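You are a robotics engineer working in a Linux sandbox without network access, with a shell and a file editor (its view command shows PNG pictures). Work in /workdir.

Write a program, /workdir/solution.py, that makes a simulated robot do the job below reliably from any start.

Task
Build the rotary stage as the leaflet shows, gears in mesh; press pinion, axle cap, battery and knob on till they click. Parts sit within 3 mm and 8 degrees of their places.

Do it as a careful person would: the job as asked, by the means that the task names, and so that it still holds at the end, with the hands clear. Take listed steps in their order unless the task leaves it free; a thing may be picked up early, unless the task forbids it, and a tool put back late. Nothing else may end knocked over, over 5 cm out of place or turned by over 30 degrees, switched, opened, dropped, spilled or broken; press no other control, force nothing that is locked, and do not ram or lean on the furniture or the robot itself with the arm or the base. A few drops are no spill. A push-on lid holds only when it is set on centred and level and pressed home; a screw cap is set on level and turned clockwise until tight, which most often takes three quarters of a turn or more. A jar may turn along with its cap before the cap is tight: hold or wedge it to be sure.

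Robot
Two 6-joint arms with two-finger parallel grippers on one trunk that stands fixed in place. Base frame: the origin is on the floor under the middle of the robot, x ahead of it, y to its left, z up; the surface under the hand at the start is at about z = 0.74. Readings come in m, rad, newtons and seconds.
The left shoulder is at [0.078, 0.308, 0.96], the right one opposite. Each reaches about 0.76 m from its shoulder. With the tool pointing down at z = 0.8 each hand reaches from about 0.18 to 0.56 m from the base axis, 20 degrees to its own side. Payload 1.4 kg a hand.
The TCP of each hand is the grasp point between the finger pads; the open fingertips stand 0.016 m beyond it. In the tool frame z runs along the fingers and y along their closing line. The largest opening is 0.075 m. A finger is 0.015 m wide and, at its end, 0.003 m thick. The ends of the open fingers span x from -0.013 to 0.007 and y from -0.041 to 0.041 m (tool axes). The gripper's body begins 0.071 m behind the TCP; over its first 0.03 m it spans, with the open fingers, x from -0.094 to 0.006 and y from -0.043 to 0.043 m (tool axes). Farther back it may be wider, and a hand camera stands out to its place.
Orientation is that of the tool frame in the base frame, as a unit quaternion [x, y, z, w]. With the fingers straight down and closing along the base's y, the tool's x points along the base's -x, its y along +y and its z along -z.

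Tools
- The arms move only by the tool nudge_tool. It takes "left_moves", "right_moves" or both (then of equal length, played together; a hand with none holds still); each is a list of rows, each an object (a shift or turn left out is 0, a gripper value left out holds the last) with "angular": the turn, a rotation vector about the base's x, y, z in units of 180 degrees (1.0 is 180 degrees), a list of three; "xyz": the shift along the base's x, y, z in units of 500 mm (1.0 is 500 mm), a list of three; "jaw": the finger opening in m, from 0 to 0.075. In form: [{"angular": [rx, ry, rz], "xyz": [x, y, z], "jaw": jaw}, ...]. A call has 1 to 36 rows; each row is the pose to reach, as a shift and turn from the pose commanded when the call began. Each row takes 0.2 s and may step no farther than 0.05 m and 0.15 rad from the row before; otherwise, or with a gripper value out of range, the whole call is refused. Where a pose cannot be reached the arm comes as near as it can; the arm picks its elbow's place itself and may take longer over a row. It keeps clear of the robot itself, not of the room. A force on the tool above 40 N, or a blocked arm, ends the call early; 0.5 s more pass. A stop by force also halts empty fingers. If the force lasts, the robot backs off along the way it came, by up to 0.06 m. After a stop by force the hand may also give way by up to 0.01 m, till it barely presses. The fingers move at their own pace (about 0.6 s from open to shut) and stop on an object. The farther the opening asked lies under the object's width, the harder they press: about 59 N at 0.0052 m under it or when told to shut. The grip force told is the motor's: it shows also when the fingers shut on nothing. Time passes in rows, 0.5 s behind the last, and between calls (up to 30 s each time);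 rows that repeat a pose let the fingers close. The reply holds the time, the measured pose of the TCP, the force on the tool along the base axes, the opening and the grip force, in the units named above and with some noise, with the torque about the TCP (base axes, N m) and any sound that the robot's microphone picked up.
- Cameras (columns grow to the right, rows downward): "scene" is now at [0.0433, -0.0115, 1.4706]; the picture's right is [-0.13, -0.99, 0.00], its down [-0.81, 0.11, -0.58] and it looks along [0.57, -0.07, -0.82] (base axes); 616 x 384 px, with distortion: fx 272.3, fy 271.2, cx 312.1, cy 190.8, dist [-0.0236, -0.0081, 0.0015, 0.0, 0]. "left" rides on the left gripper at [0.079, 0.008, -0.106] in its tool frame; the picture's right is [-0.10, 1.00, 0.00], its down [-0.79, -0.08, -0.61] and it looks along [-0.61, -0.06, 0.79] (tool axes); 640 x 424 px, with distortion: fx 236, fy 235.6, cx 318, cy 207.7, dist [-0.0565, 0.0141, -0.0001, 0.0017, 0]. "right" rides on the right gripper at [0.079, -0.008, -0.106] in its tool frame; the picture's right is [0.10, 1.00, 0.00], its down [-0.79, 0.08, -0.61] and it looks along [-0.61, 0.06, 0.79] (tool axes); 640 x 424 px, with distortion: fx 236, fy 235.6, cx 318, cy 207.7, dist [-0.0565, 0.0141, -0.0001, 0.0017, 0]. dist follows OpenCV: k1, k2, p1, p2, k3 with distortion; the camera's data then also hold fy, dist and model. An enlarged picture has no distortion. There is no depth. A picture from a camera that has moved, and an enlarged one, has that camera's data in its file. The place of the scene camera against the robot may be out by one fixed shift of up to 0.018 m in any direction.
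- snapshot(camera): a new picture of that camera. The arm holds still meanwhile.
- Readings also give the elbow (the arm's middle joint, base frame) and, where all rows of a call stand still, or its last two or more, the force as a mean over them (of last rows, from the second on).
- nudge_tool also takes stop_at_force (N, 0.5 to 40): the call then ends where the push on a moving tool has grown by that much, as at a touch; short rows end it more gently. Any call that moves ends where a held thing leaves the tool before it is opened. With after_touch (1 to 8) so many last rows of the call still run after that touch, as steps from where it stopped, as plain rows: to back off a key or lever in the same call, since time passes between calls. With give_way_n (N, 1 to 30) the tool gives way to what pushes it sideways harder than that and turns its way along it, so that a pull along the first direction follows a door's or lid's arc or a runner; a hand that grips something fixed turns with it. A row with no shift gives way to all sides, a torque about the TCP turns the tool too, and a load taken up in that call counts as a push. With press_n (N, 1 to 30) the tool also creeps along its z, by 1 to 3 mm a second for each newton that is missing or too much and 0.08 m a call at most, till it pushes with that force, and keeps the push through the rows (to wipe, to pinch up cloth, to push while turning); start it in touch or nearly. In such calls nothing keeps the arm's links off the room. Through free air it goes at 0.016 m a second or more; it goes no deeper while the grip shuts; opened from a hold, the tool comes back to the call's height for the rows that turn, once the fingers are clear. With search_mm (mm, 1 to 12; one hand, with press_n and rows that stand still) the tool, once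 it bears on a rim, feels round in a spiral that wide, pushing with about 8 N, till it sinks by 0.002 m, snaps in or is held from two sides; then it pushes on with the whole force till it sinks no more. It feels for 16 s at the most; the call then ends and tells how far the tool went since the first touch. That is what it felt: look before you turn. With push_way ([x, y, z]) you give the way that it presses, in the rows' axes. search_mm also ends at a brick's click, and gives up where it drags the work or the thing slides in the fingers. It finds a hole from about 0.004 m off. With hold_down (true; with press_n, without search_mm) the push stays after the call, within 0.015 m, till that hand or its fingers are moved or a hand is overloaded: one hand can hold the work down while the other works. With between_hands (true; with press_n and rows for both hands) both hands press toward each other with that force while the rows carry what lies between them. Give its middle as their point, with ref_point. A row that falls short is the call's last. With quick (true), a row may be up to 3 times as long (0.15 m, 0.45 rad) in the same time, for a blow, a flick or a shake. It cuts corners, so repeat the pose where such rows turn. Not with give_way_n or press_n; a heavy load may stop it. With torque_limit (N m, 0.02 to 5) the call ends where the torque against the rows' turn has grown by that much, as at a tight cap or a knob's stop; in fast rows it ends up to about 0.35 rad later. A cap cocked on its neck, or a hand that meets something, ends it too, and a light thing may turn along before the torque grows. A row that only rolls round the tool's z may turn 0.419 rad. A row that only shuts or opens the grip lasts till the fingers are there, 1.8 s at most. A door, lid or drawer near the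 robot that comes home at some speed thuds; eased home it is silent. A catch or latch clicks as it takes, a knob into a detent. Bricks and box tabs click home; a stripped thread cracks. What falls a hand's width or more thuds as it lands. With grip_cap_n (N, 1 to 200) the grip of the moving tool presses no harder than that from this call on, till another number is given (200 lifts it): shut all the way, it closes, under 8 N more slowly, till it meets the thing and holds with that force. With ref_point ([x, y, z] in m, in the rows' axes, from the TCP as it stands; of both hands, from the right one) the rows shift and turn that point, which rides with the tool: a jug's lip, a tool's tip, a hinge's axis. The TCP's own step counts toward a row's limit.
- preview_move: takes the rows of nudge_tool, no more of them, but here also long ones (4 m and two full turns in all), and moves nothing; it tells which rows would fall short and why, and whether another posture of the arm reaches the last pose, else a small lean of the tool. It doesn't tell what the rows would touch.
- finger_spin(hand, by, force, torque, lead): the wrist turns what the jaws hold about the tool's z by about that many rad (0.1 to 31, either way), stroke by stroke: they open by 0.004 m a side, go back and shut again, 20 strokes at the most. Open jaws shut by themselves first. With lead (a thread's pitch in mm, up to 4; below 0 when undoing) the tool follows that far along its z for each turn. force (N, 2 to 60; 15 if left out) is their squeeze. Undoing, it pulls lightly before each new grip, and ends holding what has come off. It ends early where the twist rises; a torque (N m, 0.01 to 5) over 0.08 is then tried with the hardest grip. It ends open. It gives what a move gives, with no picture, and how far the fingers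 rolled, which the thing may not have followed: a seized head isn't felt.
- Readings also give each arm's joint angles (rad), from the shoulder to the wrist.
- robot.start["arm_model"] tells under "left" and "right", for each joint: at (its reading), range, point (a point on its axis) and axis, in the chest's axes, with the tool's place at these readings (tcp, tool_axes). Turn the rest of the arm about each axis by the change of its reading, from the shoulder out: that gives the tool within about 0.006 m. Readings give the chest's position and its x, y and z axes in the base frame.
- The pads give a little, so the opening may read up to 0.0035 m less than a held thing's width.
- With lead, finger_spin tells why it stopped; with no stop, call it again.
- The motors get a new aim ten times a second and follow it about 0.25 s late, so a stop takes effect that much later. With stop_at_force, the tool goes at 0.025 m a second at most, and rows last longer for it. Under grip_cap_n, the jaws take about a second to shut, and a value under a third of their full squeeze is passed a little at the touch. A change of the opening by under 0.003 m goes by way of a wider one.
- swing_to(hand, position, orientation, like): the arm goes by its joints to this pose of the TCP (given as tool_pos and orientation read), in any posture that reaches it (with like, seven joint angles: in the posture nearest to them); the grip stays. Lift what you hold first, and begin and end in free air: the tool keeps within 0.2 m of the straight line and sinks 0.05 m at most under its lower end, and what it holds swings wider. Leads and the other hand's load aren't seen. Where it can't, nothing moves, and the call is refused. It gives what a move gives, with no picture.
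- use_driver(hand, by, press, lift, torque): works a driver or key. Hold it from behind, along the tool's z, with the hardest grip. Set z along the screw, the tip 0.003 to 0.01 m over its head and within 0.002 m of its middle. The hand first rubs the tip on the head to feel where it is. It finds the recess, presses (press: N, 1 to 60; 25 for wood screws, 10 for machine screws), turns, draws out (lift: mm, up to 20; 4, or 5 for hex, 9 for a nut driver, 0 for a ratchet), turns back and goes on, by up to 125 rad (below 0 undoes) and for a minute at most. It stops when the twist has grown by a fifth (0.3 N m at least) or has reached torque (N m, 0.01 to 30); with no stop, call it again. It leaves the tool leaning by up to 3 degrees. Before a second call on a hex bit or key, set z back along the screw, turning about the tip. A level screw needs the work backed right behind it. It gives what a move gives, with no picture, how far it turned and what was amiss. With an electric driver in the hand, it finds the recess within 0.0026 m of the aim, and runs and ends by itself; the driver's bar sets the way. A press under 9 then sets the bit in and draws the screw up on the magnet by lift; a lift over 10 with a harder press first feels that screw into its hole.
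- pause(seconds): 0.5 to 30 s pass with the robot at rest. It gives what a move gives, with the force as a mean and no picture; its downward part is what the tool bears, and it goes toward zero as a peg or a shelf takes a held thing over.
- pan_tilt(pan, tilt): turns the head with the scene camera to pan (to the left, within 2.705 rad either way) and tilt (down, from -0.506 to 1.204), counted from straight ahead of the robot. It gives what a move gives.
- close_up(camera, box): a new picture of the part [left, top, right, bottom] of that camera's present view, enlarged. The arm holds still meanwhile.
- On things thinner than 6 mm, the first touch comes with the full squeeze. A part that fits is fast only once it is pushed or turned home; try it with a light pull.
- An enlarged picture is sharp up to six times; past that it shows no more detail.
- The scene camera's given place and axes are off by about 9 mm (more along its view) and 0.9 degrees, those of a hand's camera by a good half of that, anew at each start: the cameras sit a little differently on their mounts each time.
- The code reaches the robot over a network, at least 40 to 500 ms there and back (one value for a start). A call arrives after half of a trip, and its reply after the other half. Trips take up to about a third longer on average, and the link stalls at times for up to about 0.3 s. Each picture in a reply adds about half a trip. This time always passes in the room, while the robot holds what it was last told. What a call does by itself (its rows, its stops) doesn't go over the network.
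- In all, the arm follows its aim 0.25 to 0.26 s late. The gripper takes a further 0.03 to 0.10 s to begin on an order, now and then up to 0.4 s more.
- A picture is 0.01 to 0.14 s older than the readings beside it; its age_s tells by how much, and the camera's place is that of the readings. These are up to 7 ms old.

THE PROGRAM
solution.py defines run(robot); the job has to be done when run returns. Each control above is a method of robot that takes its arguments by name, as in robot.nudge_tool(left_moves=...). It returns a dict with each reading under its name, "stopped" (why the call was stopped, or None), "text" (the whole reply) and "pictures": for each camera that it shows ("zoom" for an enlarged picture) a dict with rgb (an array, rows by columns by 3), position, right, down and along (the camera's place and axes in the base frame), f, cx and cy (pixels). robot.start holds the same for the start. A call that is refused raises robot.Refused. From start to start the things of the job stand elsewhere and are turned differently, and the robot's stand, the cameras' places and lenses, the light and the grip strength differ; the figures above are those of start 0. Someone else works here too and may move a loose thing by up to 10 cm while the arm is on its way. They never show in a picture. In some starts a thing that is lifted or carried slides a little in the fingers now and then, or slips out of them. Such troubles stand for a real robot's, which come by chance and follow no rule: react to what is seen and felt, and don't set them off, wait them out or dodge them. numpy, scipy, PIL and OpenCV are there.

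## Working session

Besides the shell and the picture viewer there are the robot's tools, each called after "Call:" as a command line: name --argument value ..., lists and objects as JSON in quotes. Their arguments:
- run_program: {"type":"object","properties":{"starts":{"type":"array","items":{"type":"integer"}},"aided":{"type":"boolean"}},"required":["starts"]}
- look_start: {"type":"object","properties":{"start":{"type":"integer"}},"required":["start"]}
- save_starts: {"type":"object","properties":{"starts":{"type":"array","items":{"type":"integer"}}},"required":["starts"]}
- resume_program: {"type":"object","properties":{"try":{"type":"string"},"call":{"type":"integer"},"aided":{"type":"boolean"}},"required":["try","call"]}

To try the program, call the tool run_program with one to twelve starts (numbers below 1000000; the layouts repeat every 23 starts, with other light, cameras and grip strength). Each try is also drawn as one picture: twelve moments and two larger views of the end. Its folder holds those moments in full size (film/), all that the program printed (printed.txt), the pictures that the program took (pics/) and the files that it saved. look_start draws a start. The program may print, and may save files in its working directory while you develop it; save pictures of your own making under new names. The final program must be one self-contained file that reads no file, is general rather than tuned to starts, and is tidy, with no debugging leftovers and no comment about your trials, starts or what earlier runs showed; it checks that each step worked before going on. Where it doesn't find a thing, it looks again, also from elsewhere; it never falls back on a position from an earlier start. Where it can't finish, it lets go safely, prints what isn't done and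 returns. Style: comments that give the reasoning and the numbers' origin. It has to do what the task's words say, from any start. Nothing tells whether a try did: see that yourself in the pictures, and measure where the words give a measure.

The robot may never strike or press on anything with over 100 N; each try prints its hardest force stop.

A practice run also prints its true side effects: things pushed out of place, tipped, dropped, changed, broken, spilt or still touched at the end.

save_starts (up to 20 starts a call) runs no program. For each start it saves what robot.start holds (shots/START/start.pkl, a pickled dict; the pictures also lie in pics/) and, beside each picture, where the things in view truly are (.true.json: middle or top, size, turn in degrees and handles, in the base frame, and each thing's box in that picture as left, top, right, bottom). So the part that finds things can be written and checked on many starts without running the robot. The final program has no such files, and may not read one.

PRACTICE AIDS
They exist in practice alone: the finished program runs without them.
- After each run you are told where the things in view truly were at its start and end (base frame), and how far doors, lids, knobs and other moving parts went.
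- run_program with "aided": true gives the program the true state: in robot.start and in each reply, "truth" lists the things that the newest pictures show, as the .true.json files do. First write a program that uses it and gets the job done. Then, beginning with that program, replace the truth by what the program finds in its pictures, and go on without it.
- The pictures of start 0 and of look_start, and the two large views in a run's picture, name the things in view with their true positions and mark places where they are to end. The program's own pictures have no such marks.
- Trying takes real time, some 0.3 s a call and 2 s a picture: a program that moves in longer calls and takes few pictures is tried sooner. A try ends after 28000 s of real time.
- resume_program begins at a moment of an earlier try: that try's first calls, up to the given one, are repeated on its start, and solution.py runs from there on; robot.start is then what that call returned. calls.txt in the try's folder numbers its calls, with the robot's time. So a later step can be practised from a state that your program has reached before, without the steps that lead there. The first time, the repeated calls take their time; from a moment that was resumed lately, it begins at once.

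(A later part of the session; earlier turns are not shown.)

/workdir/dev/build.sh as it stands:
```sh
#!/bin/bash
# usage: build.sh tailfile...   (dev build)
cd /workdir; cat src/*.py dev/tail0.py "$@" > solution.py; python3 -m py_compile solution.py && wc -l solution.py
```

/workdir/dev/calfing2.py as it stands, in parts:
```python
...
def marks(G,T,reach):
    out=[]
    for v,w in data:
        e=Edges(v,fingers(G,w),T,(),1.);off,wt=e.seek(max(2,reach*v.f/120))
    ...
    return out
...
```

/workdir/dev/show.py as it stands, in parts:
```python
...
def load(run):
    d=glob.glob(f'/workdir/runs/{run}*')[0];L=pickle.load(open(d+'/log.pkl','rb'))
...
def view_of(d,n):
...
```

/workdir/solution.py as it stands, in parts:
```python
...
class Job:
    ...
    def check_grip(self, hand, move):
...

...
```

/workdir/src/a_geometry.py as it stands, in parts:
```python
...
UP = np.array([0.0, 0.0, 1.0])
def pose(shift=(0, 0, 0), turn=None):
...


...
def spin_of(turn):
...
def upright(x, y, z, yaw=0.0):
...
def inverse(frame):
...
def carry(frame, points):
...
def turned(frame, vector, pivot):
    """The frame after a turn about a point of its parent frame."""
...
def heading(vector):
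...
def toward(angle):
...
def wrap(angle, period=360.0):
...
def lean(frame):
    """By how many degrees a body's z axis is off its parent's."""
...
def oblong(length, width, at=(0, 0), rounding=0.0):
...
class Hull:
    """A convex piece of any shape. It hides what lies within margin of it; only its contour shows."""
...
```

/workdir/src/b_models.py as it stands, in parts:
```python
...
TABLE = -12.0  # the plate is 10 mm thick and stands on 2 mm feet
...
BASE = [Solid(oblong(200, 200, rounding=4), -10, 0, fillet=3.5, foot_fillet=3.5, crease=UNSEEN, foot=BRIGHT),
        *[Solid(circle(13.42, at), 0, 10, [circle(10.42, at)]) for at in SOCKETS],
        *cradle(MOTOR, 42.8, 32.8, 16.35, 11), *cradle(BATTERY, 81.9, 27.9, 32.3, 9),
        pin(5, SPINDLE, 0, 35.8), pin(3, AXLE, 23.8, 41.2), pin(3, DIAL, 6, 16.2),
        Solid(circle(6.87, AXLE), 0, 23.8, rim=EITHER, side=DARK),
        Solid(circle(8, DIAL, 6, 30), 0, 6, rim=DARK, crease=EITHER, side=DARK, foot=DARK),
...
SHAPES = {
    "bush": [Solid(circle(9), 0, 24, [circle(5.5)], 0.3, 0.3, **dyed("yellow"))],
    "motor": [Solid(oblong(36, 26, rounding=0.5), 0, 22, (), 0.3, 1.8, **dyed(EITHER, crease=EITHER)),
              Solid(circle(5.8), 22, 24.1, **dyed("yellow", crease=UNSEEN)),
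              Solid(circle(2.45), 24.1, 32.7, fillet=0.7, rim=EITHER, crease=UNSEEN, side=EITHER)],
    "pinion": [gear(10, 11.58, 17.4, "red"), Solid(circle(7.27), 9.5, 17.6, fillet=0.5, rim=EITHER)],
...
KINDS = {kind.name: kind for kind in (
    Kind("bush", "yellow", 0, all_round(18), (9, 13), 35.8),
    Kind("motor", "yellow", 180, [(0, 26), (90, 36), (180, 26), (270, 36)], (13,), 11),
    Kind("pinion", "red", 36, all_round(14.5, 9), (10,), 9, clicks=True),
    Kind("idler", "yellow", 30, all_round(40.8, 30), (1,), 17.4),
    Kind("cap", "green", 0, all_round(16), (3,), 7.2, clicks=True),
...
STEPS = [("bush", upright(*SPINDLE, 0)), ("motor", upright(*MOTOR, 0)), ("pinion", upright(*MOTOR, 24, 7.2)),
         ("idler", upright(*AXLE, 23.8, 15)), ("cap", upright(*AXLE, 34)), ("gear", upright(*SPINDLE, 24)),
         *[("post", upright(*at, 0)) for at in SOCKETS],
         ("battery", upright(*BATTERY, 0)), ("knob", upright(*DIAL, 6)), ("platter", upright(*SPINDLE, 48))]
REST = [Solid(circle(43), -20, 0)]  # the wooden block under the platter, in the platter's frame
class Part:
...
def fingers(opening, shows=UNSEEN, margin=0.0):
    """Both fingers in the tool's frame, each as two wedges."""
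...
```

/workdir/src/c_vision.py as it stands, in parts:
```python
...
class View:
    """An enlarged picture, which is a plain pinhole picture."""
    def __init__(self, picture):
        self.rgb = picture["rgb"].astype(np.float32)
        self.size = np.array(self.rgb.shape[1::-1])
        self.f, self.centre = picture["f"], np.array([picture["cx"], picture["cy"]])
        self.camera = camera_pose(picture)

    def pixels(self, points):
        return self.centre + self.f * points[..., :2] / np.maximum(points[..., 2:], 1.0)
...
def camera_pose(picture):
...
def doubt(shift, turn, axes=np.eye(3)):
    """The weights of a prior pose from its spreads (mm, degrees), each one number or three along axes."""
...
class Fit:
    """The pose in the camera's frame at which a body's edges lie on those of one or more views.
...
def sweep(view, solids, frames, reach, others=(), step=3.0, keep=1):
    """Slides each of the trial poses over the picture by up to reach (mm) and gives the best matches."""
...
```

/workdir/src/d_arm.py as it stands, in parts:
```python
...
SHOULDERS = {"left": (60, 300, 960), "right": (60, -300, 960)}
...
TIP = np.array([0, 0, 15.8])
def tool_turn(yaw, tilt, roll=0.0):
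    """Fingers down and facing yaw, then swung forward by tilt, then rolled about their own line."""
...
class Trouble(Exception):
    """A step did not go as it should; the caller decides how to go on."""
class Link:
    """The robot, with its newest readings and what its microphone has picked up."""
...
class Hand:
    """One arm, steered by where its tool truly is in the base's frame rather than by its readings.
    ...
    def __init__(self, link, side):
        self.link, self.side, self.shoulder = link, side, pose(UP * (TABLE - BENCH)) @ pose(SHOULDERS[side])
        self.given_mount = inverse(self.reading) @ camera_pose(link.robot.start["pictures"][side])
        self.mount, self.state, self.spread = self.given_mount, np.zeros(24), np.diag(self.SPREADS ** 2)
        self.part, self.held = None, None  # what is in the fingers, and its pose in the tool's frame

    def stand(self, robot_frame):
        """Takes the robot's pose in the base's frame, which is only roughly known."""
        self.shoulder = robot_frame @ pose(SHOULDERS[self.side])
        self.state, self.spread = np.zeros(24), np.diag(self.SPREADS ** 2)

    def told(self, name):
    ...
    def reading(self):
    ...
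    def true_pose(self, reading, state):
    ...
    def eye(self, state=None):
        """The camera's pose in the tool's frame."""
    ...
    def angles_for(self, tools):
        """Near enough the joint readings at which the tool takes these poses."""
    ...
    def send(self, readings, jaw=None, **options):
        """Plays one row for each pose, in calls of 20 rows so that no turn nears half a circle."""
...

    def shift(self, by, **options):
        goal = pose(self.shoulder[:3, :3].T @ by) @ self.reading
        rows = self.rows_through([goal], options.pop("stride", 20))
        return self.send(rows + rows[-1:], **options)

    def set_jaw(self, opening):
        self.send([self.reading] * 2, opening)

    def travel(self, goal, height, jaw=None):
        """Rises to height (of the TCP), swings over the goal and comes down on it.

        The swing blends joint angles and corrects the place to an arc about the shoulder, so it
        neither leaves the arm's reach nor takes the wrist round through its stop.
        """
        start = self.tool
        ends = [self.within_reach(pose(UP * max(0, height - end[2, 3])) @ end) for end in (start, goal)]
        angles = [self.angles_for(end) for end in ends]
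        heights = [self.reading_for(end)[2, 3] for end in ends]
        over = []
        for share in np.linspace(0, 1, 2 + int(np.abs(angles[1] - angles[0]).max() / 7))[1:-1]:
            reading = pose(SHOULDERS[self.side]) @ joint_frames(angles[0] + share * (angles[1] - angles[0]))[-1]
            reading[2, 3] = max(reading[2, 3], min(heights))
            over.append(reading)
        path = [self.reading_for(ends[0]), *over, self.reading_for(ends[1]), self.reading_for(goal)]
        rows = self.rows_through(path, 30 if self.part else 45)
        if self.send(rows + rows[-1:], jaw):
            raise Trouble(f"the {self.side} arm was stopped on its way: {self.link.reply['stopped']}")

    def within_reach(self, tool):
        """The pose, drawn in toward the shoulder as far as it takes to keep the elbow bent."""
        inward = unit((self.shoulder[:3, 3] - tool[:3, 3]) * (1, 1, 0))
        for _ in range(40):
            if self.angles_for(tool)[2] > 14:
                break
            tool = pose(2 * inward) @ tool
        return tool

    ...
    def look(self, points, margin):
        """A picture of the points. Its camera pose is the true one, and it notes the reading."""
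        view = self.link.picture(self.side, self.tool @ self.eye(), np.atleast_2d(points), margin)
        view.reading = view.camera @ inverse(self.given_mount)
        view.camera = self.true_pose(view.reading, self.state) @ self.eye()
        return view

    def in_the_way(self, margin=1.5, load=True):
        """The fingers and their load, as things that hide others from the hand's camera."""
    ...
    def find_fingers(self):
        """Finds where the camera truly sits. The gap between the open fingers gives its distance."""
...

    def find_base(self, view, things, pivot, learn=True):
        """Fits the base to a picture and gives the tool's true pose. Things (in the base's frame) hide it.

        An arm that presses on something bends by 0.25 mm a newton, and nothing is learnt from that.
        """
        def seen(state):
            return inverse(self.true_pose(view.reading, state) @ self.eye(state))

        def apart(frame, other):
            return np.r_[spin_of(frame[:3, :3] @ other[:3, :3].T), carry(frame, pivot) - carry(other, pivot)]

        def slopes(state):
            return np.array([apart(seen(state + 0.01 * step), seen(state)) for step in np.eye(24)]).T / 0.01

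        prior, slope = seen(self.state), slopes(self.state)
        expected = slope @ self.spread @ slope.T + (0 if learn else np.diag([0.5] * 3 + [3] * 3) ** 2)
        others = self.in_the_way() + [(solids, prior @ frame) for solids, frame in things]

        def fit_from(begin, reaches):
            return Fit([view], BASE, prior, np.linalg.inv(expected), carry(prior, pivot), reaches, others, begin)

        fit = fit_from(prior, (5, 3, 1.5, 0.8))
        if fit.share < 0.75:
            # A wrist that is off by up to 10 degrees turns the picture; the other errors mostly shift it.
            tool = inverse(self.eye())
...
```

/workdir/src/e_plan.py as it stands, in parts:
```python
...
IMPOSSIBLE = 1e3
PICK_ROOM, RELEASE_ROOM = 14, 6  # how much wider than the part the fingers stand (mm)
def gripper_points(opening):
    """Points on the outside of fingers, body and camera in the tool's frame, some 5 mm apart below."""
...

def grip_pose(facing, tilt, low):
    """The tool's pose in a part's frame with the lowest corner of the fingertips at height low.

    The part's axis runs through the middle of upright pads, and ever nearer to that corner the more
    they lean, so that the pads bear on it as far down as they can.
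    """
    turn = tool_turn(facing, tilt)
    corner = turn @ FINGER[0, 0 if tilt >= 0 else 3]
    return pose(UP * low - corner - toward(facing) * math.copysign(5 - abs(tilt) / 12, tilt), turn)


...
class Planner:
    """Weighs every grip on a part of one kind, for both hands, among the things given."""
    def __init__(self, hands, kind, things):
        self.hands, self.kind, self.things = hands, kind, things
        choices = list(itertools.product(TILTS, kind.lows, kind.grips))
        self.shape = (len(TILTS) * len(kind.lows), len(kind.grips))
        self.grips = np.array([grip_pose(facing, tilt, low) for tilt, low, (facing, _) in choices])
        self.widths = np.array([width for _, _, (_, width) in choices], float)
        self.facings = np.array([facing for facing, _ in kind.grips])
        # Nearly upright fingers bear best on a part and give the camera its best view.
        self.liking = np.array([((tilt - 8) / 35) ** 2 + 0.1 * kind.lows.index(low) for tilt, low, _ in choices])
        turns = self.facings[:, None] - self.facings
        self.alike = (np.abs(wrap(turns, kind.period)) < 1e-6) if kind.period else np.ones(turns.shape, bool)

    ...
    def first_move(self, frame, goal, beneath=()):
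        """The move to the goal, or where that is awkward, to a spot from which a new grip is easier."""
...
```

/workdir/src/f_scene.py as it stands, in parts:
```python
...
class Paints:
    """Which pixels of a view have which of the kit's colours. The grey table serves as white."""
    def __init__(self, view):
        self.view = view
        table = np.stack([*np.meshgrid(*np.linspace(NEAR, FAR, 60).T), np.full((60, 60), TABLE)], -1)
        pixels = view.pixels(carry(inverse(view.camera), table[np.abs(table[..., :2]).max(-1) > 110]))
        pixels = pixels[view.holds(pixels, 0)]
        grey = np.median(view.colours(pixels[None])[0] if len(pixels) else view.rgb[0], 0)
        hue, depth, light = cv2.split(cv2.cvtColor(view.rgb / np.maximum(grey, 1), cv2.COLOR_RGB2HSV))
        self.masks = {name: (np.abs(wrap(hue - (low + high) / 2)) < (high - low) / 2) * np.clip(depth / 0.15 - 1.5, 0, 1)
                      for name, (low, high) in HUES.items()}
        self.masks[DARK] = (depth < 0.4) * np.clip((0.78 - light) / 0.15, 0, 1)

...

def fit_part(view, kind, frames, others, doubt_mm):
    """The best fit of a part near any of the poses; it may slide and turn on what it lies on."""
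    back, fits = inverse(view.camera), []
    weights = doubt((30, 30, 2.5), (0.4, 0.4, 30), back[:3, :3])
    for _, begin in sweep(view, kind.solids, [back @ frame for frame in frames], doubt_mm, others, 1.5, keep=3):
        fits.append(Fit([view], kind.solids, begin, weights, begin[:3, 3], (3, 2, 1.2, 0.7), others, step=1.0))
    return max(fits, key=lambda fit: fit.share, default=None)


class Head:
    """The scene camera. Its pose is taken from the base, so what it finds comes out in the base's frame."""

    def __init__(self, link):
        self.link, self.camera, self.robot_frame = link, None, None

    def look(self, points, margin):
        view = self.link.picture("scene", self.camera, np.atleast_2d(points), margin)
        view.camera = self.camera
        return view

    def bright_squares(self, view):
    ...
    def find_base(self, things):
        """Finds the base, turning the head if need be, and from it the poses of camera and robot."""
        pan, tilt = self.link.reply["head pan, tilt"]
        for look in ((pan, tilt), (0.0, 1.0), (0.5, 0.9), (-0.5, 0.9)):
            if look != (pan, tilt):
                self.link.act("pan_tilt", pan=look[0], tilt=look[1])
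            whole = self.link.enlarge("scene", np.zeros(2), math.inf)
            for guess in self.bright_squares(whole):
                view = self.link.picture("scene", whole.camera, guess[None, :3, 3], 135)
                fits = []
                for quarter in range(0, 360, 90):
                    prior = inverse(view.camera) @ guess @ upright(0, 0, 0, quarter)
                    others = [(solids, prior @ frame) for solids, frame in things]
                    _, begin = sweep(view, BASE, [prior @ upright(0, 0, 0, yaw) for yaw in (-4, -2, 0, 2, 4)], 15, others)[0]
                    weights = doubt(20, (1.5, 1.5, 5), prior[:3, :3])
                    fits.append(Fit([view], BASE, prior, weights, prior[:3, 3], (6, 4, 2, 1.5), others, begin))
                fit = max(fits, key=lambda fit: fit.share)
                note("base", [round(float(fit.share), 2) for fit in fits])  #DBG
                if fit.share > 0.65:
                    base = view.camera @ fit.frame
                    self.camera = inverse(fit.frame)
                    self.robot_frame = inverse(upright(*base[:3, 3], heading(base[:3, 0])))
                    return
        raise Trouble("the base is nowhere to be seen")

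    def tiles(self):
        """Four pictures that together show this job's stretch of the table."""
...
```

```bash
cd /workdir && python3 - <<'E'
p='src/f_scene.py';s=open(p).read()
s=s.replace("np.clip((0.78 - light) / 0.15, 0, 1)","np.clip((0.68 - light) / 0.15, 0, 1)")
a=s.index('def fit_part');b=s.index('class Head')
s=s[:a]+'''def around(view, things, place):
    """Those of the things that stand near enough to a place to hide it, in the camera's frame."""
    return [(solids, inverse(view.camera) @ frame) for solids, frame in things
            if np.linalg.norm(frame[:2, 3] - place[:2]) < 200]


def fit_part(view, kind, frames, others, reach, height_doubt):
    """The best fit of a part within reach (mm) of any of the poses, as (share of its outline, pose).

    It may slide and turn on what it lies on; its height is known to within height_doubt.
    """
    back, best = inverse(view.camera), (0.0, frames[0])
    weights = doubt((30, 30, height_doubt), (0.4, 0.4, 30 if kind.period or lean(frames[0]) > 5 else 0.1), back[:3, :3])
    for _, begin in sweep(view, kind.solids, [back @ frame for frame in frames], reach, others, 1.5, keep=3):
        prior = view.camera @ begin
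        prior[2, 3] = frames[0][2, 3]
        fit = Fit([view], kind.solids, back @ prior, weights, carry(back, prior[:3, 3]), (3, 2, 1.2, 0.7), others, begin, 1.0)
        if fit.share > best[0] and fit.found > 20:
            best = fit.share, view.camera @ fit.frame
    return best


def turns_of(kind, frame, span=36):
    """The pose in all turns that look different, within a span of degrees."""
    span = min(span, kind.period)
    return [turned(frame, UP * yaw, carry(frame, kind.middle)) for yaw in (np.arange(-span / 2, span / 2, min(9, span / 6)) if span else [0])]


def spot(kind, paints, things):
    """The pose of a part of this kind that is not among the things, or None.

    Its paint shows where to look; of those places, the one at which its edges fit best is taken.
    """
    level = TABLE + 20 * (kind.name == "platter")
    postures = [upright(0, 0, level, yaw) for yaw in (range(0, 180, 15) if kind.name == "battery" else [0])]
    matches = sorted(((score, frame, paint.view) for paint in paints for score, frame in paint.matches(kind, postures, things)),
                     key=lambda match: -match[0])
    tried, best = [], (1.15, None)
    for score, frame, view in matches:
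        if score < 0.35 or score + 0.9 < best[0] or len(tried) > 5:
            break
        if all(np.linalg.norm(frame[:3, 3] - other[:3, 3]) > 12 for other in tried):
            tried.append(frame)
            others = view.blind + around(view, [(BASE, np.eye(4)), *things], frame[:3, 3])
            trials = turns_of(kind, frame, 36 if kind.name == "battery" else 180)
            share, frame = fit_part(view, kind, trials, others, 4 + kind.radius / 4, view.height_doubt)
            if share > 0.6 and score + share > best[0]:
                best = score + share, frame
    return best[1]


'''+s[b:]
s=s.replace('''        view.camera = self.camera
        return view
''','''        view.camera, view.height_doubt = self.camera, 0.7
        return view
''')
s=s.replace('''        self.camera = camera_pose(picture)
''','X')
open(p,'w').write(s)
p='src/c_vision.py';s=open(p).read()
s=s.replace('''        self.camera = camera_pose(picture)
''','''        self.camera = camera_pose(picture)
        self.blind, self.height_doubt = [], 2.5  # what rides with the camera; how sure its height is (mm)
''')
open(p,'w').write(s)

p='src/d_arm.py';s=open(p).read()
a=s.index('    def shift(self');b=s.index('    def set_jaw')
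s=s[:a]+'''    def shift(self, by, **options):
        return self.move(self.within_reach(pose(by) @ self.tool), **options)

'''+s[b:]
s=s.replace('''        neither leaves the arm's reach nor takes the wrist round through its stop.
''','''        neither leaves the arm's reach nor takes the wrist round through its stop. It comes no
        nearer to the leaflet than its ends do.
''')
s=s.replace('''            reading[2, 3] = max(reading[2, 3], min(heights))
            over.append(reading)
''','''            reading[2, 3] = max(reading[2, 3], min(heights))
            beyond = self.true_pose(reading, self.state)[1, 3] - max(start[1, 3], goal[1, 3], 140)
            over.append(pose(-self.shoulder[1, :3] * max(0, beyond) * self.placed) @ reading)
''')
s=s.replace('''        self.part, self.held = None, None  # what is in the fingers, and its pose in the tool's frame
''','''        self.part, self.held = None, None  # what is in the fingers, and its pose in the tool's frame
        self.placed = False  # till the base is found, the robot's own axes stand in for its frame
''')
s=s.replace('''        """Takes the robot's pose in the base's frame, which is only roughly known."""
        self.shoulder = robot_frame @ pose(SHOULDERS[self.side])
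''','''        """Takes the robot's pose in the base's frame, which is only roughly known, and learns anew."""
        self.shoulder, self.placed = robot_frame @ pose(SHOULDERS[self.side]), True
''')
s=s.replace('''        view.camera = self.true_pose(view.reading, self.state) @ self.eye()
        return view
''','''        view.camera, view.blind = self.true_pose(view.reading, self.state) @ self.eye(), self.in_the_way()
        return view
''')
s=s.replace("others = self.in_the_way() + [(solids, prior @ frame)","others = view.blind + [(solids, prior @ frame)")
s=s.replace('''        for _ in range(40):
            if self.angles_for(tool)[2] > 14:
                break
''','''        for _ in range(40):
            if self.angles_for(tool)[2] > 8:
                break
''')
open(p,'w').write(s)

p='src/e_plan.py';s=open(p).read()
s=s.replace('def grip_pose(facing, tilt, low):','def grip_pose(facing, tilt, low, flat):')
s=s.replace('''    they lean, so that the pads bear on it as far down as they can.
''','''    they lean, so that the pads bear on it as far down as they can. On flat sides the whole
    overlap bears, so there leaning pads reach on past the axis.
''')
s=s.replace("    return pose(UP * low - corner - toward(facing) * math.copysign(5 - abs(tilt) / 12, tilt), turn)","""    ahead = flat * max(0, tilt) / 8 - math.copysign(5 - abs(tilt) / 12, tilt)
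    return pose(UP * low - corner + toward(facing) * ahead, turn)""")
s=s.replace("grip_pose(facing, tilt, low) for","grip_pose(facing, tilt, low, kind.period == 180) for")
open(p,'w').write(s)
E
cat > src/g_task.py <<'E'


# ---------------------------------------------------------------- the job

HIGHEST_THING = 58.0  # the platter's top on the finished stage
SQUEEZE = 8.0  # asking for this much under a part's width gives the full grip
TRIES = 7

# Large parts are sought first, so that small ones of the same colour aren't seen in them.
SEARCH_ORDER = ("platter", "gear", "battery", "idler", "pinion", "post", "post", "post", "knob", "bush", "cap", "motor")
MATES = {"idler": "pinion", "gear": "idler"}


def raised(frame, by):
    return pose(UP * by) @ frame


class Job:
    def __init__(self, robot):
        self.link = Link(robot)
        self.head, self.hands = Head(self.link), [Hand(self.link, side) for side in SHOULDERS]
        self.parts, self.taught, self.parked, self.robot_frame = [], set(), set(), None

    def things(self, but=None):
        return [(part.kind.solids, part.frame) for part in self.parts if part is not but]

    def loose(self, name):
        return [part for part in self.parts if part.kind.name == name and not part.seated]

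    # Getting about

    def cruise(self, hand, goal):
        """A height of the TCP at which camera and load pass 20 mm over everything, at either end."""
        points = gripper_points(40)
        if hand.part:
            points = np.vstack([points, carry(hand.held, hand.part.kind.corners - 9 * UP)])
        return HIGHEST_THING + 20 - min((points @ tool[2, :3]).min() for tool in (hand.tool, goal))

    def travel(self, hand, goal, jaw=None):
        for other in self.hands:
            if other is not hand:
                self.park(other)
        self.parked.discard(hand)
        hand.travel(goal, self.cruise(hand, goal), jaw)

    def park(self, hand):
        """Swings a hand out to its own side, high up, out of the other's way and the head's view."""
        if hand not in self.parked:
            outward = 55 if hand.side == "left" else -55
            goal = hand.shoulder @ pose(290 * toward(outward) + 40 * UP, tool_turn(outward, 10))
            hand.travel(goal, self.cruise(hand, goal))
            self.parked.add(hand)

    def teach(self, hand):
        """Shows a hand the base from three postures, from which it learns how its joints are off."""
        bearing = heading(-hand.shoulder[:3, 3])
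        for roll, tilt, height in ((0, 15, 170), (45, 30, 130), (-45, 0, 130)):
            goal = pose(UP * height + 30 * toward(bearing), tool_turn(bearing + roll, tilt))
            while hand.angles_for(goal)[2] < 35:
                goal = pose(-10 * toward(bearing)) @ goal
            self.travel(hand, goal, jaw=75)
            if not roll:
                hand.find_fingers()
            hand.find_base(hand.look([(*xy, 0) for xy in oblong(200, 200)], 25), self.things(), np.zeros(3))
        note(hand.side, "taught", hand.state[:18], "mount", hand.mount[:3, 3] - hand.given_mount[:3, 3])  #DBG
        self.taught.add(hand)

    # Finding

    def survey(self):
        """Finds the base and every loose part anew, since someone may have moved them."""
        for hand in self.hands:
            self.park(hand)
        self.parts = [part for part in self.parts if part.seated]
        self.head.find_base(self.things())
        if self.robot_frame is None or np.linalg.norm(self.head.robot_frame[:2, 3] - self.robot_frame[:2, 3]) > 25:
            self.robot_frame, self.taught = self.head.robot_frame, set()
            for hand in self.hands:
                hand.stand(self.robot_frame)
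        self.search(self.head.tiles())

    def search(self, views):
        """Seeks in the views all parts that are not yet known."""
        paints, wanted = [Paints(view) for view in views], list(SEARCH_ORDER)
        for part in self.parts:
            wanted.remove(part.kind.name)
        for name in wanted:
            frame = spot(KINDS[name], paints, self.things())
            if frame is not None:
                self.parts.append(Part(KINDS[name], frame))
            else:  #DBG
                note("  not found:", name)  #DBG
        survey_note(self)  #DBG

    def locate(self, hand, part, reach):
        """Finds a part anew with the hand's camera, within reach (mm) of where it was thought to be."""
        kind = part.kind
        view = hand.look(part.middle, max(kind.radius, kind.height / 2) + reach + 4)
        others = view.blind + around(view, [(BASE, np.eye(4)), *self.things(part)], part.middle)
        share, found = fit_part(view, kind, turns_of(kind, part.frame, 36 * (reach > 10)), others, reach, view.height_doubt)
        note("  locate", kind.name, f"{share:.2f}", "moved", found[:3, 3] - part.frame[:3, 3], "yaw", round(heading(found[:3, 0]), 1))  #DBG
        if share < 0.55:
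            raise Trouble(f"the {hand.side} camera doesn't show the {kind.name} where it was")
        part.frame = upright(*found[:3, 3], heading(found[:3, 0]))

    # Picking

    def plan(self, part, seat):
        beneath = [(REST, part.frame)] if part.kind.name == "platter" else []
        planner = Planner(self.hands, part.kind, [(BASE, np.eye(4)), *self.things(part)])
        return planner.first_move(part.frame, seat, beneath)

    def pick(self, part, seat, move):
        """Picks a part up and gives the move that it was gripped for, planned anew from close by."""
        kind, hand = part.kind, None
        for _ in range(3):
            if move.cost >= IMPOSSIBLE:
                raise Trouble(f"no hand can grip the {kind.name}")
            if move.hand is hand:
                break
            hand = move.hand
            if hand not in self.taught:
                self.teach(hand)
            over = hand.within_reach(raised(part.frame @ move.grip, kind.height - min(kind.lows) + 30))
            self.travel(hand, over, move.width + PICK_ROOM + 10)
            self.locate(hand, part, 25)
            move = self.plan(part, seat)
        else:
            raise Trouble(f"neither hand is sure to reach the {kind.name}")
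        note(kind.name, hand.side, f"tilt {180 - lean(move.grip):.0f} cost {move.cost:.1f} goal", move.goal[:3, 3], "angles", hand.angles_for(part.frame @ move.grip))  #DBG
        over = raised(part.frame @ move.grip, kind.height - carry(move.grip, TIP)[2] + 6)
        if np.linalg.norm(spin_of(inverse(hand.tool) @ over)) > 25:
            self.travel(hand, over, move.width + PICK_ROOM)
        else:
            hand.move(raised(over, 12), over, jaw=move.width + PICK_ROOM)
        for attempt in range(4):
            self.locate(hand, part, 7)
            goal = part.frame @ move.grip
            miss = goal[:3, 3] - hand.tool[:3, 3]
            note("  miss", miss, "push", hand.push)  #DBG
            if attempt and np.linalg.norm(miss[:2]) < 1.8 and abs(miss[2]) < 1.2:
                break
            if hand.move(pose(miss * (1, 1, 0)) @ hand.tool, goal, stride=8) or hand.push > 12:
                raise Trouble(f"the fingers met something on their way to the {kind.name}")
        hand.set_jaw(move.width - SQUEEZE)
        hand.part, hand.held, hand.width = part, inverse(hand.tool) @ part.frame, move.width
        hand.held[1, 3] = 0  # the pads have pushed the part to their middle
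        note("  gripped", round(hand.opening, 1), hand.told("finger_force"))  #DBG
        hand.check_grip()
        hand.shift(25 * UP, stride=10)
        hand.check_grip()
        return move

    # Fitting

    def sight(self, hand, seat, learn=True):
        """The held part's pose in the base's frame, from one picture of both."""
        hand.check_grip()
        if hand.part.kind.name == "platter":
            return self.sight_from_head(hand)
        view = hand.look([seat[:3, 3], seat[:3, 3] * (1, 1, 0)], 75)
        hand.follow_load(view)
        return hand.find_base(view, self.things(hand.part), seat[:3, 3], learn) @ hand.held

    def sight_from_head(self, hand):
        """The platter hides the base from the hand that holds it, so the head looks in its place."""
        hand.see_load()
        tool, solids = hand.tool, hand.part.kind.solids
        view = self.head.look((tool @ hand.held)[:3, 3], 110)
        back = inverse(view.camera)
        prior, others = back @ tool @ hand.held, [(ARM_END, back @ tool)]
        weights = doubt((6, 6, 1.5), (0.3, 0.3, 1), back[:3, :3])
        fits = [Fit([view], solids, prior, weights, prior[:3, 3], (3, 2, 1.2), others, begin, 1.0)
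                for _, begin in sweep(view, solids, [prior], 10, others, 1.5)]
        note("  head", [(round(fit.share, 2), fit.found, (view.camera @ fit.frame - tool @ hand.held)[:3, 3]) for fit in fits])  #DBG
        if fits and fits[0].share > 0.5 and fits[0].found > 150:
            hand.state[hand.LOCAL][3:] += (view.camera @ fits[0].frame - tool @ hand.held)[:3, 3]
        return hand.tool @ hand.held

    def in_mesh(self, kind, seat):
        """A gear's seat, turned by as much as its mate stands off the leaflet's turn, the other way."""
        if kind.name not in MATES:
            return seat
        mate = next(part for part in self.parts if part.kind.name == MATES[kind.name])
        off = wrap(heading(mate.frame[:3, 0]) - heading(dict(STEPS)[mate.kind.name][:3, 0]), mate.kind.period)
        note("  mate off", round(off, 1))  #DBG
        return seat @ upright(0, 0, 0, -off * kind.period / mate.kind.period)

    def insert(self, hand, seat):
        """Lines the part up over its seat and lowers it. Tells whether it went all the way."""
        kind = hand.part.kind

        def aim(height):
            return raised(seat, height) @ inverse(hand.held)

        def off(learn=False):
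            now = self.sight(hand, seat, learn)
            note("  at", now[:3, 3] - seat[:3, 3], "turn", spin_of(now[:3, :3] @ seat[:3, :3].T), "F", hand.told("ft_force"), "w", round(hand.opening, 1), extra(self.link.reply))  #DBG
            truth_note(self, hand.part, now)  #DBG
            return now[:3, 3] - seat[:3, 3]

        # The arm yields about 1 mm a newton, so aiming 6 mm into the fit can't press hard on a rim.
        miss = off(learn=True)
        for gap in (9, 3.5, 3.5, 3.5):
            hand.move(aim(kind.entry + gap), stride=8)
            miss = off(learn=hand.push < 4)
            if miss[2] < kind.entry + 7 and np.linalg.norm(miss[:2]) < 1.4:
                break
        hand.move(aim(kind.entry - 6), stride=3)
        miss = off()
        if miss[2] > kind.entry - 2:
            hand.send([hand.reading] * 3, press_n=10, search_mm=4, push_way=[0, 0, -1])
            miss = off()
        for _ in range(2):
            if 1.8 < miss[2] < kind.entry - 2 and np.linalg.norm(miss[:2]) < 3.5:
                hand.shift(-UP * (miss[2] + 4), stride=4, stop_at_force=12)
                miss = off()
        return miss[2] < (4 if kind.clicks else 2.2) and np.linalg.norm(miss[:2]) < 3.5

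    def press(self, hand, clicks):
        """Presses down, a few newtons more each time, till there are more clicks than those given."""
        for _ in range(9):
            if self.link.clicks > clicks or hand.push > 30 or hand.shift(-4 * UP, stride=2):
                break
            note("  press", hand.told("ft_force"), extra(self.link.reply))  #DBG
        return self.link.clicks > clicks

    def ease(self, hand):
        """Takes the push off, so that the arm doesn't spring when the fingers open."""
        for _ in range(5):
            if hand.push < 4:
                break
            hand.shift(UP * hand.push * 0.6)

    def fit(self, move):
        """Fits the part in hand. A gear whose teeth land on its mate's is tried in other turns."""
        hand, part, clicks = move.hand, move.hand.part, self.link.clicks
        kind, goal = part.kind, self.in_mesh(part.kind, move.goal)
        for share in (0, 0.2, -0.2, 0.4, -0.4):
            seat = goal @ upright(0, 0, 0, share * kind.period * (kind.name in MATES))
            over = raised(seat, kind.entry + 22) @ inverse(hand.held)
            if share:
                hand.move(raised(hand.tool, max(5, over[2, 3] - hand.tool[2, 3])), over, stride=8)
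            else:
                self.travel(hand, over)
            hand.see_load()
            if self.insert(hand, seat):
                break
        else:
            raise Trouble(f"the {kind.name} doesn't go into its seat")
        if kind.clicks and not self.press(hand, clicks):
            raise Trouble(f"the {kind.name} doesn't click")
        self.ease(hand)
        self.let_go(hand, seat, RELEASE_ROOM)
        self.inspect(hand, part)
        part.seated = True

    def let_go(self, hand, frame, room):
        part, hand.part = hand.part, None
        part.frame = frame
        hand.set_jaw(hand.width + room)
        hand.shift(UP * (carry(frame, part.kind.corners)[:, 2].max() + 14 - carry(hand.tool, TIP)[2]), stride=10)

    def inspect(self, hand, part):
        """Checks that a part sits down on its seat, and notes how the gears are turned."""
        seat = part.frame
        if part.kind.name == "platter":
            self.park(hand)
            view = self.head.look(seat[:3, 3], 110)
        else:
            view = hand.look([seat[:3, 3], seat[:3, 3] * (1, 1, 0)], 75)
            hand.find_base(view, self.things(), seat[:3, 3])
        back = inverse(view.camera)

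        def fit_at_seat(part):
            # The seat holds it sideways, so where the picture shows it tells its height.
            prior, others = back @ part.frame, view.blind + around(view, [(BASE, np.eye(4)), *self.things(part)], part.middle)
            weights = doubt((0.25, 0.25, 6), (0.7, 0.7, 8 if part.kind.period else 0.1), back[:3, :3])
            return max((Fit([view], part.kind.solids, prior, weights, prior[:3, 3], (2.5, 1.5, 0.8), others, back @ begin, 1.0)
                        for begin in turns_of(part.kind, part.frame, 36 * (part.kind.period < 180))), key=lambda fit: fit.share)

        for other in self.parts:
            if other is part or (other.seated and other.kind.name in MATES.values()):
                fit = fit_at_seat(other)
                found = view.camera @ fit.frame
                note("  inspect", other.kind.name, f"{fit.share:.2f}", fit.found, found[:3, 3] - other.frame[:3, 3], spin_of(found[:3, :3] @ other.frame[:3, :3].T))  #DBG
                truth_note(self, other, other.frame)  #DBG
                if other is part and (fit.share < 0.5 or np.linalg.norm(found[:3, 3] - seat[:3, 3]) > 2.6):
                    raise Trouble(f"the {part.kind.name} doesn't sit on its seat")
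                if fit.share > 0.7 and fit.found > 60:
                    other.frame = upright(*other.frame[:3, 3], heading(found[:3, 0]))

    def set_down(self, hand, goal):
        self.travel(hand, raised(goal, 15) @ inverse(hand.held))
        hand.see_load()
        hand.move(raised(goal, 3) @ inverse(hand.held), stride=8)
        for _ in range(6):
            if hand.push > 4 or hand.shift(-2.5 * UP):
                break
        self.let_go(hand, goal, PICK_ROOM)

    def empty_hands(self):
        """Puts a part that is still held back where it came from, or opens fingers that hold none."""
        for hand in self.hands:
            try:
                if hand.part:
                    hand.check_grip()
                    self.set_down(hand, hand.part.frame)
            except Trouble:
                hand.part = None
                hand.set_jaw(max(hand.opening, hand.width) + RELEASE_ROOM)

    def step(self, name, seat):
        """Brings one part to its seat, by way of a new grip on the table if need be."""
        for _ in range(TRIES):
            try:
                self.survey()
                choices = [(self.plan(part, seat), part) for part in self.loose(name)]
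                if not choices:
                    raise Trouble(f"the {name} is not to be seen")
                move, part = min(choices, key=lambda choice: choice[0].cost)
                move = self.pick(part, seat, move)
                if move.goal[2, 3] > TABLE:
                    return self.fit(move)
                self.set_down(move.hand, move.goal)
            except Trouble as trouble:
                print(f"{trouble}; looking again")
                note("TROUBLE", trouble, extra(self.link.reply))  #DBG
                self.empty_hands()
        raise Trouble(f"gave up on the {name}")


def run(robot):
    robot = spy(robot)  #DBG
    job, done = Job(robot), 0
    try:
        for name, seat in STEPS:
            job.step(name, seat)
            done += 1
    except Trouble as trouble:
        print(f"{trouble}. Not fitted: {', '.join(name for name, _ in STEPS[done:])}")
    else:
        print("The rotary stage is built.")
    for hand in job.hands:
        try:
            job.park(hand)
        except Trouble as trouble:
            print(trouble)
E
python3 - <<'E'
p='/workdir/src/d_arm.py';s=open(p).read()
s=s.replace('''        self.part, self.held = None, None  # what is in the fingers, and its pose in the tool's frame
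''','''        self.part, self.held, self.width = None, None, 0  # what the fingers hold, its pose in them, its width
''')
s=s.replace('''    def find_base(self, view''','''    def check_grip(self):
        """The opening reads up to 3.5 mm under a held part's width; empty fingers shut further."""
        if not self.width - 5 < self.opening < self.width + 3:
            raise Trouble(f"the {self.part.kind.name} is not in the fingers as it should be")

    def fit_load(self, view, weights, reaches, begin=None):
        tool = inverse(self.eye())
        return Fit([view], self.part.kind.solids, tool @ self.held, doubt(*weights, tool[:3, :3]), carry(tool, 8 * UP),
                   reaches, self.in_the_way(1.0, load=False), begin, 0.7)

    def see_load(self):
        """Measures how the part sits in the fingers, where it may have slid or turned."""
        self.check_grip()
        kind, tool = self.part.kind, inverse(self.eye())
        view = self.look(carry(self.tool @ self.held, kind.middle), max(kind.radius, kind.height / 2) + 9)
        fit = self.fit_load(view, ((2, 1, 2), (1, 2, 2) if kind.period else (0.7, 1.2, 0.7)), (3, 2, 1.2, 0.7, 0.5))
        if fit.share < 0.75:
            trials = [tool @ turned(self.held, (0, angle, 0), 8 * UP) for angle in range(-24, 25, 6)]
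            for _, begin in sweep(view, kind.solids, trials, 12, self.in_the_way(1.0, load=False), 1.0, keep=3):
                other = self.fit_load(view, ((6, 1, 6), (1, 10, 2)), (4, 3, 2, 1.2, 0.7, 0.5), begin)
                fit = other if other.share > fit.share + 0.08 else fit
        held = self.eye() @ fit.frame
        note("  load", f"{fit.share:.2f}", "slid", held[:3, 3] - self.held[:3, 3], "turn", spin_of(held[:3, :3] @ self.held[:3, :3].T))  #DBG
        if fit.share < 0.5:
            raise Trouble(f"the {self.side} camera doesn't show the {kind.name} in the fingers")
        self.held = held

    def follow_load(self, view):
        """Takes a closer look at the part if a wide picture shows it off where it sat."""
        fit, before = self.fit_load(view, ((1.5, 0.5, 1.5), (0.5, 1, 0.5)), (2.5, 1.5, 0.8)), self.held
        corners = self.part.kind.corners
        if fit.share < 0.6 or np.abs(carry(self.eye() @ fit.frame, corners) - carry(before, corners)).max() > 1.0:
            self.see_load()
            view.blind = self.in_the_way()

    def find_base(self, view''')
open(p,'w').write(s)
p='/workdir/src/b_models.py';s=open(p).read()
s+='''

# Fingers, gripper, camera and wrist, generously, as they hide things from the head.
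ARM_END = [*fingers(34, margin=4), Hull(np.array(list(itertools.product((-105, 20), (-60, 60), (-230, -55))), float)),
           Hull(np.array(list(itertools.product((0, 105), (-30, 30), (-135, -80))), float))]
'''
open(p,'w').write(s)
E
cat > dev/tail0.py <<'E'


# ---- development only
import pickle, traceback, time
np.set_printoptions(precision=1, suppress=True, linewidth=200)
NAMES={'roller post':'post','brass bush':'bush','gear motor':'motor','yellow idler gear':'idler','blue drive gear':'gear','stage platter':'platter','red pinion':'pinion','axle cap':'cap','stage battery':'battery','speed knob':'knob'}
DEV=dict(n=0,log=[],truth={},notes=open('notes.txt','w'),W=None,reply=None)
def note(*a):
    if a!=('',): print(f"[{DEV['n']}]",*a,file=DEV['notes'],flush=True)
def extra(r):
    keys=('t:','left','right','chest','head pan')
    return ' / '.join(l for l in r['text'].split('\n') if l and not l.startswith(keys) and not l.startswith('truth'))[:260]
def true_of(name,at):
    c=[t for t in DEV.get('seen',[]) if NAMES.get(t['name'])==name]
    if c and DEV['W'] is not None:
        return min(c,key=lambda t:np.linalg.norm(carry(DEV['W'],1e3*np.array(t['centre']))-at))
def truth_note(job,part,now):
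    t=true_of(part.kind.name,now[:3,3])
    if t:
        p=carry(DEV['W'],1e3*np.array(t['centre']));p[2]=1e3*t['foot_top_z'][0]-752+9*(part.kind.name=='platter')
        note('      truth-est',p-now[:3,3],'tilt',t['tilt'],'yaw',round(wrap(t['yaw']+heading(DEV['W'][:3,0])),1))
def survey_note(job):
    now=[(p.kind.name,p.frame) for p in job.parts if not p.seated];old=DEV.get('old')
    for n,f in now:
        if old is None or min([np.linalg.norm(f[:3,3]-g[:3,3]) for m,g in old if m==n],default=99)>8: note('  survey',n,f[:3,3],'yaw',round(heading(f[:3,0])),'lean',round(lean(f)))
    DEV['old']=now;dump()
class Spy:
    def __init__(s,robot): s.robot=robot;s.start=robot.start;s.Refused=robot.Refused;DEV['log'].append(('start',{},s.slim(robot.start)))
    def slim(s,r): return {k:({c:{a:b for a,b in p.items() if a!='rgb'} for c,p in v.items()} if k=='pictures' else v) for k,v in r.items()}
    def __getattr__(s,name):
        def call(**k):
            r=getattr(s.robot,name)(**k);DEV['n']+=1;DEV['log'].append((name,k,s.slim(r)))
            if r.get('pictures') and 'truth' in r: DEV['seen']=r['truth']
            if r.get('heard') or (r.get('stopped') and 'search_mm' not in k): note('   !!',name,extra(r))
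            return r
        return call
def spy(robot):
    for t in robot.start.get('truth',[]):
        if t['name']=='stage base': DEV['W']=inverse(upright(t['centre'][0]*1e3,t['centre'][1]*1e3,752,t['yaw']))
    return Spy(robot)
_fit=Fit.__init__
def _keep(self,views,solids,prior,weights,pivot,reaches,others=(),begin=None,step=1.5):
    _fit(self,views,solids,prior,weights,pivot,reaches,others,begin,step)
    if hasattr(self,'marks'):
        DEV.setdefault('fits',[]).append(dict(n=getattr(views[0],'n',DEV['n']),frame=self.frame,prior=prior,share=self.share,found=self.found,pts=carry(self.frame,self.marks[:,:3]).astype(np.float32),good=self.good,kind=next((k for k,v in SHAPES.items() if v is solids),'base' if solids is BASE else 'other')))
Fit.__init__=_keep
_view=View.__init__
def _v(self,p): _view(self,p);self.n=DEV['n'];DEV.setdefault('views',{})[DEV['n']]=self.__dict__
View.__init__=_v
def dump(): pickle.dump(dict(log=DEV['log'],fits=DEV.get('fits',[]),cams={n:v['camera'] for n,v in DEV.get('views',{}).items()},W=DEV['W']),open('log.pkl','wb'))
_run=run
def run(robot):
    try: _run(robot)
    except Exception:
        note(traceback.format_exc());print(traceback.format_exc()[-600:])
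    dump()
E
sed -i 's#^cd /workdir; cat src/\*.py dev/tail0.py "\$@"#cd /workdir; cat src/*.py dev/tail0.py "$@"#' dev/build.sh; dev/build.sh; cat > dev/det_test.py <<'E'
from show import *
import time
NAMES={'roller post':'post','brass bush':'bush','gear motor':'motor','yellow idler gear':'idler','blue drive gear':'gear','stage platter':'platter','red pinion':'pinion','axle cap':'cap','stage battery':'battery','speed knob':'knob'}
np.set_printoptions(precision=0)
for dd in sorted(glob.glob('/workdir/runs/00[89]_*')):
    d,L=load(os.path.basename(dd));info=L['log'][-1][2];W=info['W'];cam=info['camera'];t0=time.time()
    V=[];T={}
    for n in (5,6,7,8):
        v=View(view_of(d,n));v.camera=cam;v.height_doubt=.7;V.append(Paints(v))
        for t in L['log'][n][2]['truth']: T[t['name']+str(t['centre'])]=t
    things=[];out=[]
    for name in SEARCH_ORDER:
        k=KINDS[name];g=spot(k,V,things)
        if g is None: out.append(name+' MISSING');continue
        things.append((k.solids,g))
        t=min([t for t in T.values() if NAMES.get(t['name'])==name],key=lambda t:np.linalg.norm(carry(W,1e3*np.array(t['centre']))-g[:3,3]))
        c=carry(W,1e3*np.array(t['centre']))
        ye=wrap(heading(g[:3,0])-t['yaw']-heading(W[:3,0])-dict(pinion=7.2,idler=15).get(name,0),k.period) if k.period else 0
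        out.append(f"{name[:3]} {np.linalg.norm((g[:3,3]-c)[:2]):.0f}"+(f" y{ye:.0f}" if ye else ''))
    ghosts=[n for n in KINDS if spot(KINDS[n],V,things) is not None]
    print(dd[-2:],f'{time.time()-t0:.0f}s',' | '.join(out),ghosts)
E
cd dev; python3 det_test.py
```

```text
1579 solution.py
23 12s pla 1 y0 | gea 1 y-0 | bat 1 y0 | idl 1 y0 | pin 1 y0 | pos 2 | pos 2 | pos 1 | kno 1 | bus 2 | cap 1 | mot 1 y-0 []
24 12s pla 1 y-0 | gea 1 y-0 | bat 1 y1 | idl 1 y0 | pin 2 y0 | pos 1 | pos 2 | pos 2 | kno 1 | bus 1 | cap 1 | mot 0 y-0 []
25 13s pla 1 y-0 | gea 2 y0 | bat 3 y0 | idl 1 y0 | pin 1 y1 | pos 2 | pos 2 | pos 1 | kno 1 | bus 1 | cap 0 | mot 1 y2 []
26 10s pla 1 y-0 | gea 2 y0 | bat 2 y0 | idl 1 y0 | pin 1 y0 | pos 2 | pos 1 | pos 2 | kno 1 | bus 1 | cap 1 | mot 1 y1 []
27 11s pla 0 y-0 | gea 1 y0 | bat 2 y-0 | idl 2 y0 | pin 1 y1 | pos 2 | pos 2 | pos 2 | kno 1 | bus 2 | cap 0 | mot 0 y0 []
28 11s pla 0 y0 | gea 2 y0 | bat 3 y1 | idl 1 y0 | pin 1 y1 | pos 2 | pos 1 | pos 1 | kno 1 | bus 2 | cap 1 | mot 0 y0 []
29 11s pla 1 y-0 | gea 1 y0 | bat 2 y-0 | idl 1 y-0 | pin 1 y-0 | pos 2 | pos 0 | pos 0 | kno 1 | bus 1 | cap 1 | mot 1 y-1 []
30 10s pla 1 y-0 | gea 1 y0 | bat 1 y-0 | idl 1 y0 | pin 1 y0 | pos 1 | pos 1 | pos 2 | kno 1 | bus 1 | cap 1 | mot 1 y0 []
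31 14s pla 1 y0 | gea 2 y-0 | bat 2 y-0 | idl 1 y0 | pin 1 y1 | pos 1 | pos 1 | pos 1 | kno 0 | bus 1 | cap 1 | mot 0 y0 []
33 14s pla 1 y-0 | gea 1 y0 | bat 2 y0 | idl 1 y-0 | pin 1 y1 | pos 2 | pos 1 | pos 1 | kno 1 | bus 2 | cap 1 | mot 1 y-1 []
35 15s pla 1 y0 | gea 1 y-0 | bat 1 y-0 | idl 1 y-0 | pin 1 y1 | pos 1 | pos 2 | pos 0 | kno 1 | bus 2 | cap 1 | mot 1 y-1 []
36 14s pla 2 y-0 | gea 2 y-0 | bat 1 y-1 | idl 0 y0 | pin 0 y0 | pos 1 | pos 1 | pos 3 | kno 1 | bus 1 | cap 0 | mot 1 y-0 []
38 15s pla 0 y1 | gea 1 y-0 | bat 2 y-0 | idl 1 y0 | pin 0 y0 | pos 1 | pos 2 | pos 2 | kno 2 | bus 1 | cap 1 | mot 0 y-1 ['post', 'battery']
41 14s pla 1 y-0 | gea 1 y0 | bat 3 y-0 | idl 2 y-0 | pin 2 y0 | pos 1 | pos 1 | pos 1 | kno 0 | bus 1 | cap 1 | mot 1 y0 []
44 14s pla 1 y0 | gea 2 y-0 | bat 2 y0 | idl 1 y-0 | pin 1 y0 | pos 1 | pos 2 | pos 2 | kno 1 | bus 2 | cap 1 | mot 0 y-0 []
45 13s pla 1 y-0 | gea 2 y-0 | bat 2 y0 | idl 1 y0 | pin 1 y1 | pos 2 | pos 2 | pos 1 | kno 1 | bus 2 | cap 1 | mot 0 y0 []
```

```bash
cd /workdir && python3 - <<'E'
p='src/f_scene.py';s=open(p).read()
s=s.replace('''        """Finds the base, turning the head if need be, and from it the poses of camera and robot."""
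''','''        """Finds the base, turning the head if need be, and from it the poses of camera and robot."""
        if self.camera is not None:
            prior = inverse(self.camera)
            fit = Fit([self.look(np.zeros(3), 135)], BASE, prior, doubt(1, 0.2), prior[:3, 3], (2, 1.5),
                      [(solids, prior @ frame) for solids, frame in things])
            if fit.share > 0.7 and np.linalg.norm(fit.frame[:3, 3] - prior[:3, 3]) < 1.5:
                return
''')
open(p,'w').write(s)
E
dev/build.sh
```

```text
1585 solution.py
```

Call:
run_program --starts '[47,50,52,54]' --aided true

```text
start 47: the simulator could not run this start; take another

start 50: the simulator could not run this start; take another

start 52: the simulator could not run this start; take another

start 54: the program ran to its end; ended at 331 s after 194 calls; force stops 0; side effects: none; picture: runs/010_start54/film.png
truly, at the start (base frame, m): roller post middle [0.335, 0.257, 0.764], turned -108.0 degrees; roller post middle [0.377, 0.456, 0.764], turned 177.0 degrees; roller post middle [0.408, 0.503, 0.764], turned 124.0 degrees; brass bush middle [0.31, 0.105, 0.752], turned 176.0 degrees; gear motor middle [0.625, 0.141, 0.756], turned 179.0 degrees; yellow idler gear middle [0.467, -0.028, 0.745], turned 171.0 degrees; blue drive gear middle [0.638, -0.17, 0.752], turned -161.0 degrees; stage platter middle [0.537, 0.465, 0.759], turned -101.0 degrees; red pinion middle [0.378, -0.05, 0.749], turned 121.0 degrees; axle cap middle [0.318, -0.168, 0.746], turned 23.0 degrees; stage battery middle [0.533, -0.079, 0.752], turned -90.0 degrees; speed knob middle [0.308, 0.165, 0.748], turned 113.0 degrees; beech test block middle [0.363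, -0.545, 0.757], turned -85.0 degrees; stage base middle [0.468, 0.195, 0.767], turned -90.0 degrees; bouillon box middle [0.463, -0.545, 0.756], turned -96.0 degrees; gelatin box middle [0.568, -0.545, 0.755], turned -82.0 degrees
truly, at the end (base frame, m): roller post middle [0.335, 0.257, 0.764], turned -108.0 degrees; roller post middle [0.377, 0.456, 0.764], turned 177.0 degrees; roller post middle [0.408, 0.503, 0.764], turned 124.0 degrees; brass bush middle [0.468, 0.195, 0.764], turned 176.0 degrees; gear motor middle [0.314, 0.016, 0.756], turned 89.0 degrees; yellow idler gear middle [0.467, -0.028, 0.745], turned 171.0 degrees; blue drive gear middle [0.638, -0.17, 0.752], turned -161.0 degrees; stage platter middle [0.537, 0.465, 0.759], turned -101.0 degrees; red pinion middle [0.378, -0.05, 0.749], turned 121.0 degrees; axle cap middle [0.318, -0.168, 0.746], turned 23.0 degrees; stage battery middle [0.533, -0.079, 0.752], turned -90.0 degrees; speed knob middle [0.308, 0.165, 0.748], turned 113.0 degrees; beech test block middle [0.363, -0.545, 0.757], turned -85.0 degrees; bouillon box middle [0.463, -0.545, 0.756], turned -96.0 degrees; brown carton left bottom flap middle [0.373, -0.745, 0.748], turned to 0.0 degrees (shut 90.0, open 0.0); brown carton front bottom flap middle [0.369, -0.78, 0.742], turned to 0.0 degrees (shut 90.0, open 0.0)
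truly, parts that move: brown carton left bottom flap turns from 90 (shut) to 0 (open) degrees: 0 at the start, 0 to 0 on the way, 0 at the end; brown carton front bottom flap turns from 90 (shut) to 0 (open) degrees: 0 at the start, 0 to 0 on the way, 0 at the end
the motor is not in the fingers as it should be; looking again
the motor is not in the fingers as it should be; looking again
the motor is not in the fingers as it should be; looking again
the motor is not in the fingers as it should be; looking again
the motor is not in the fingers as it should be; looking again
the motor is not in the fingers as it should be; looking again
gave up on the motor. Not fitted: motor, pinion, idler, cap, gear, post, post, post, battery, knob, platter
```

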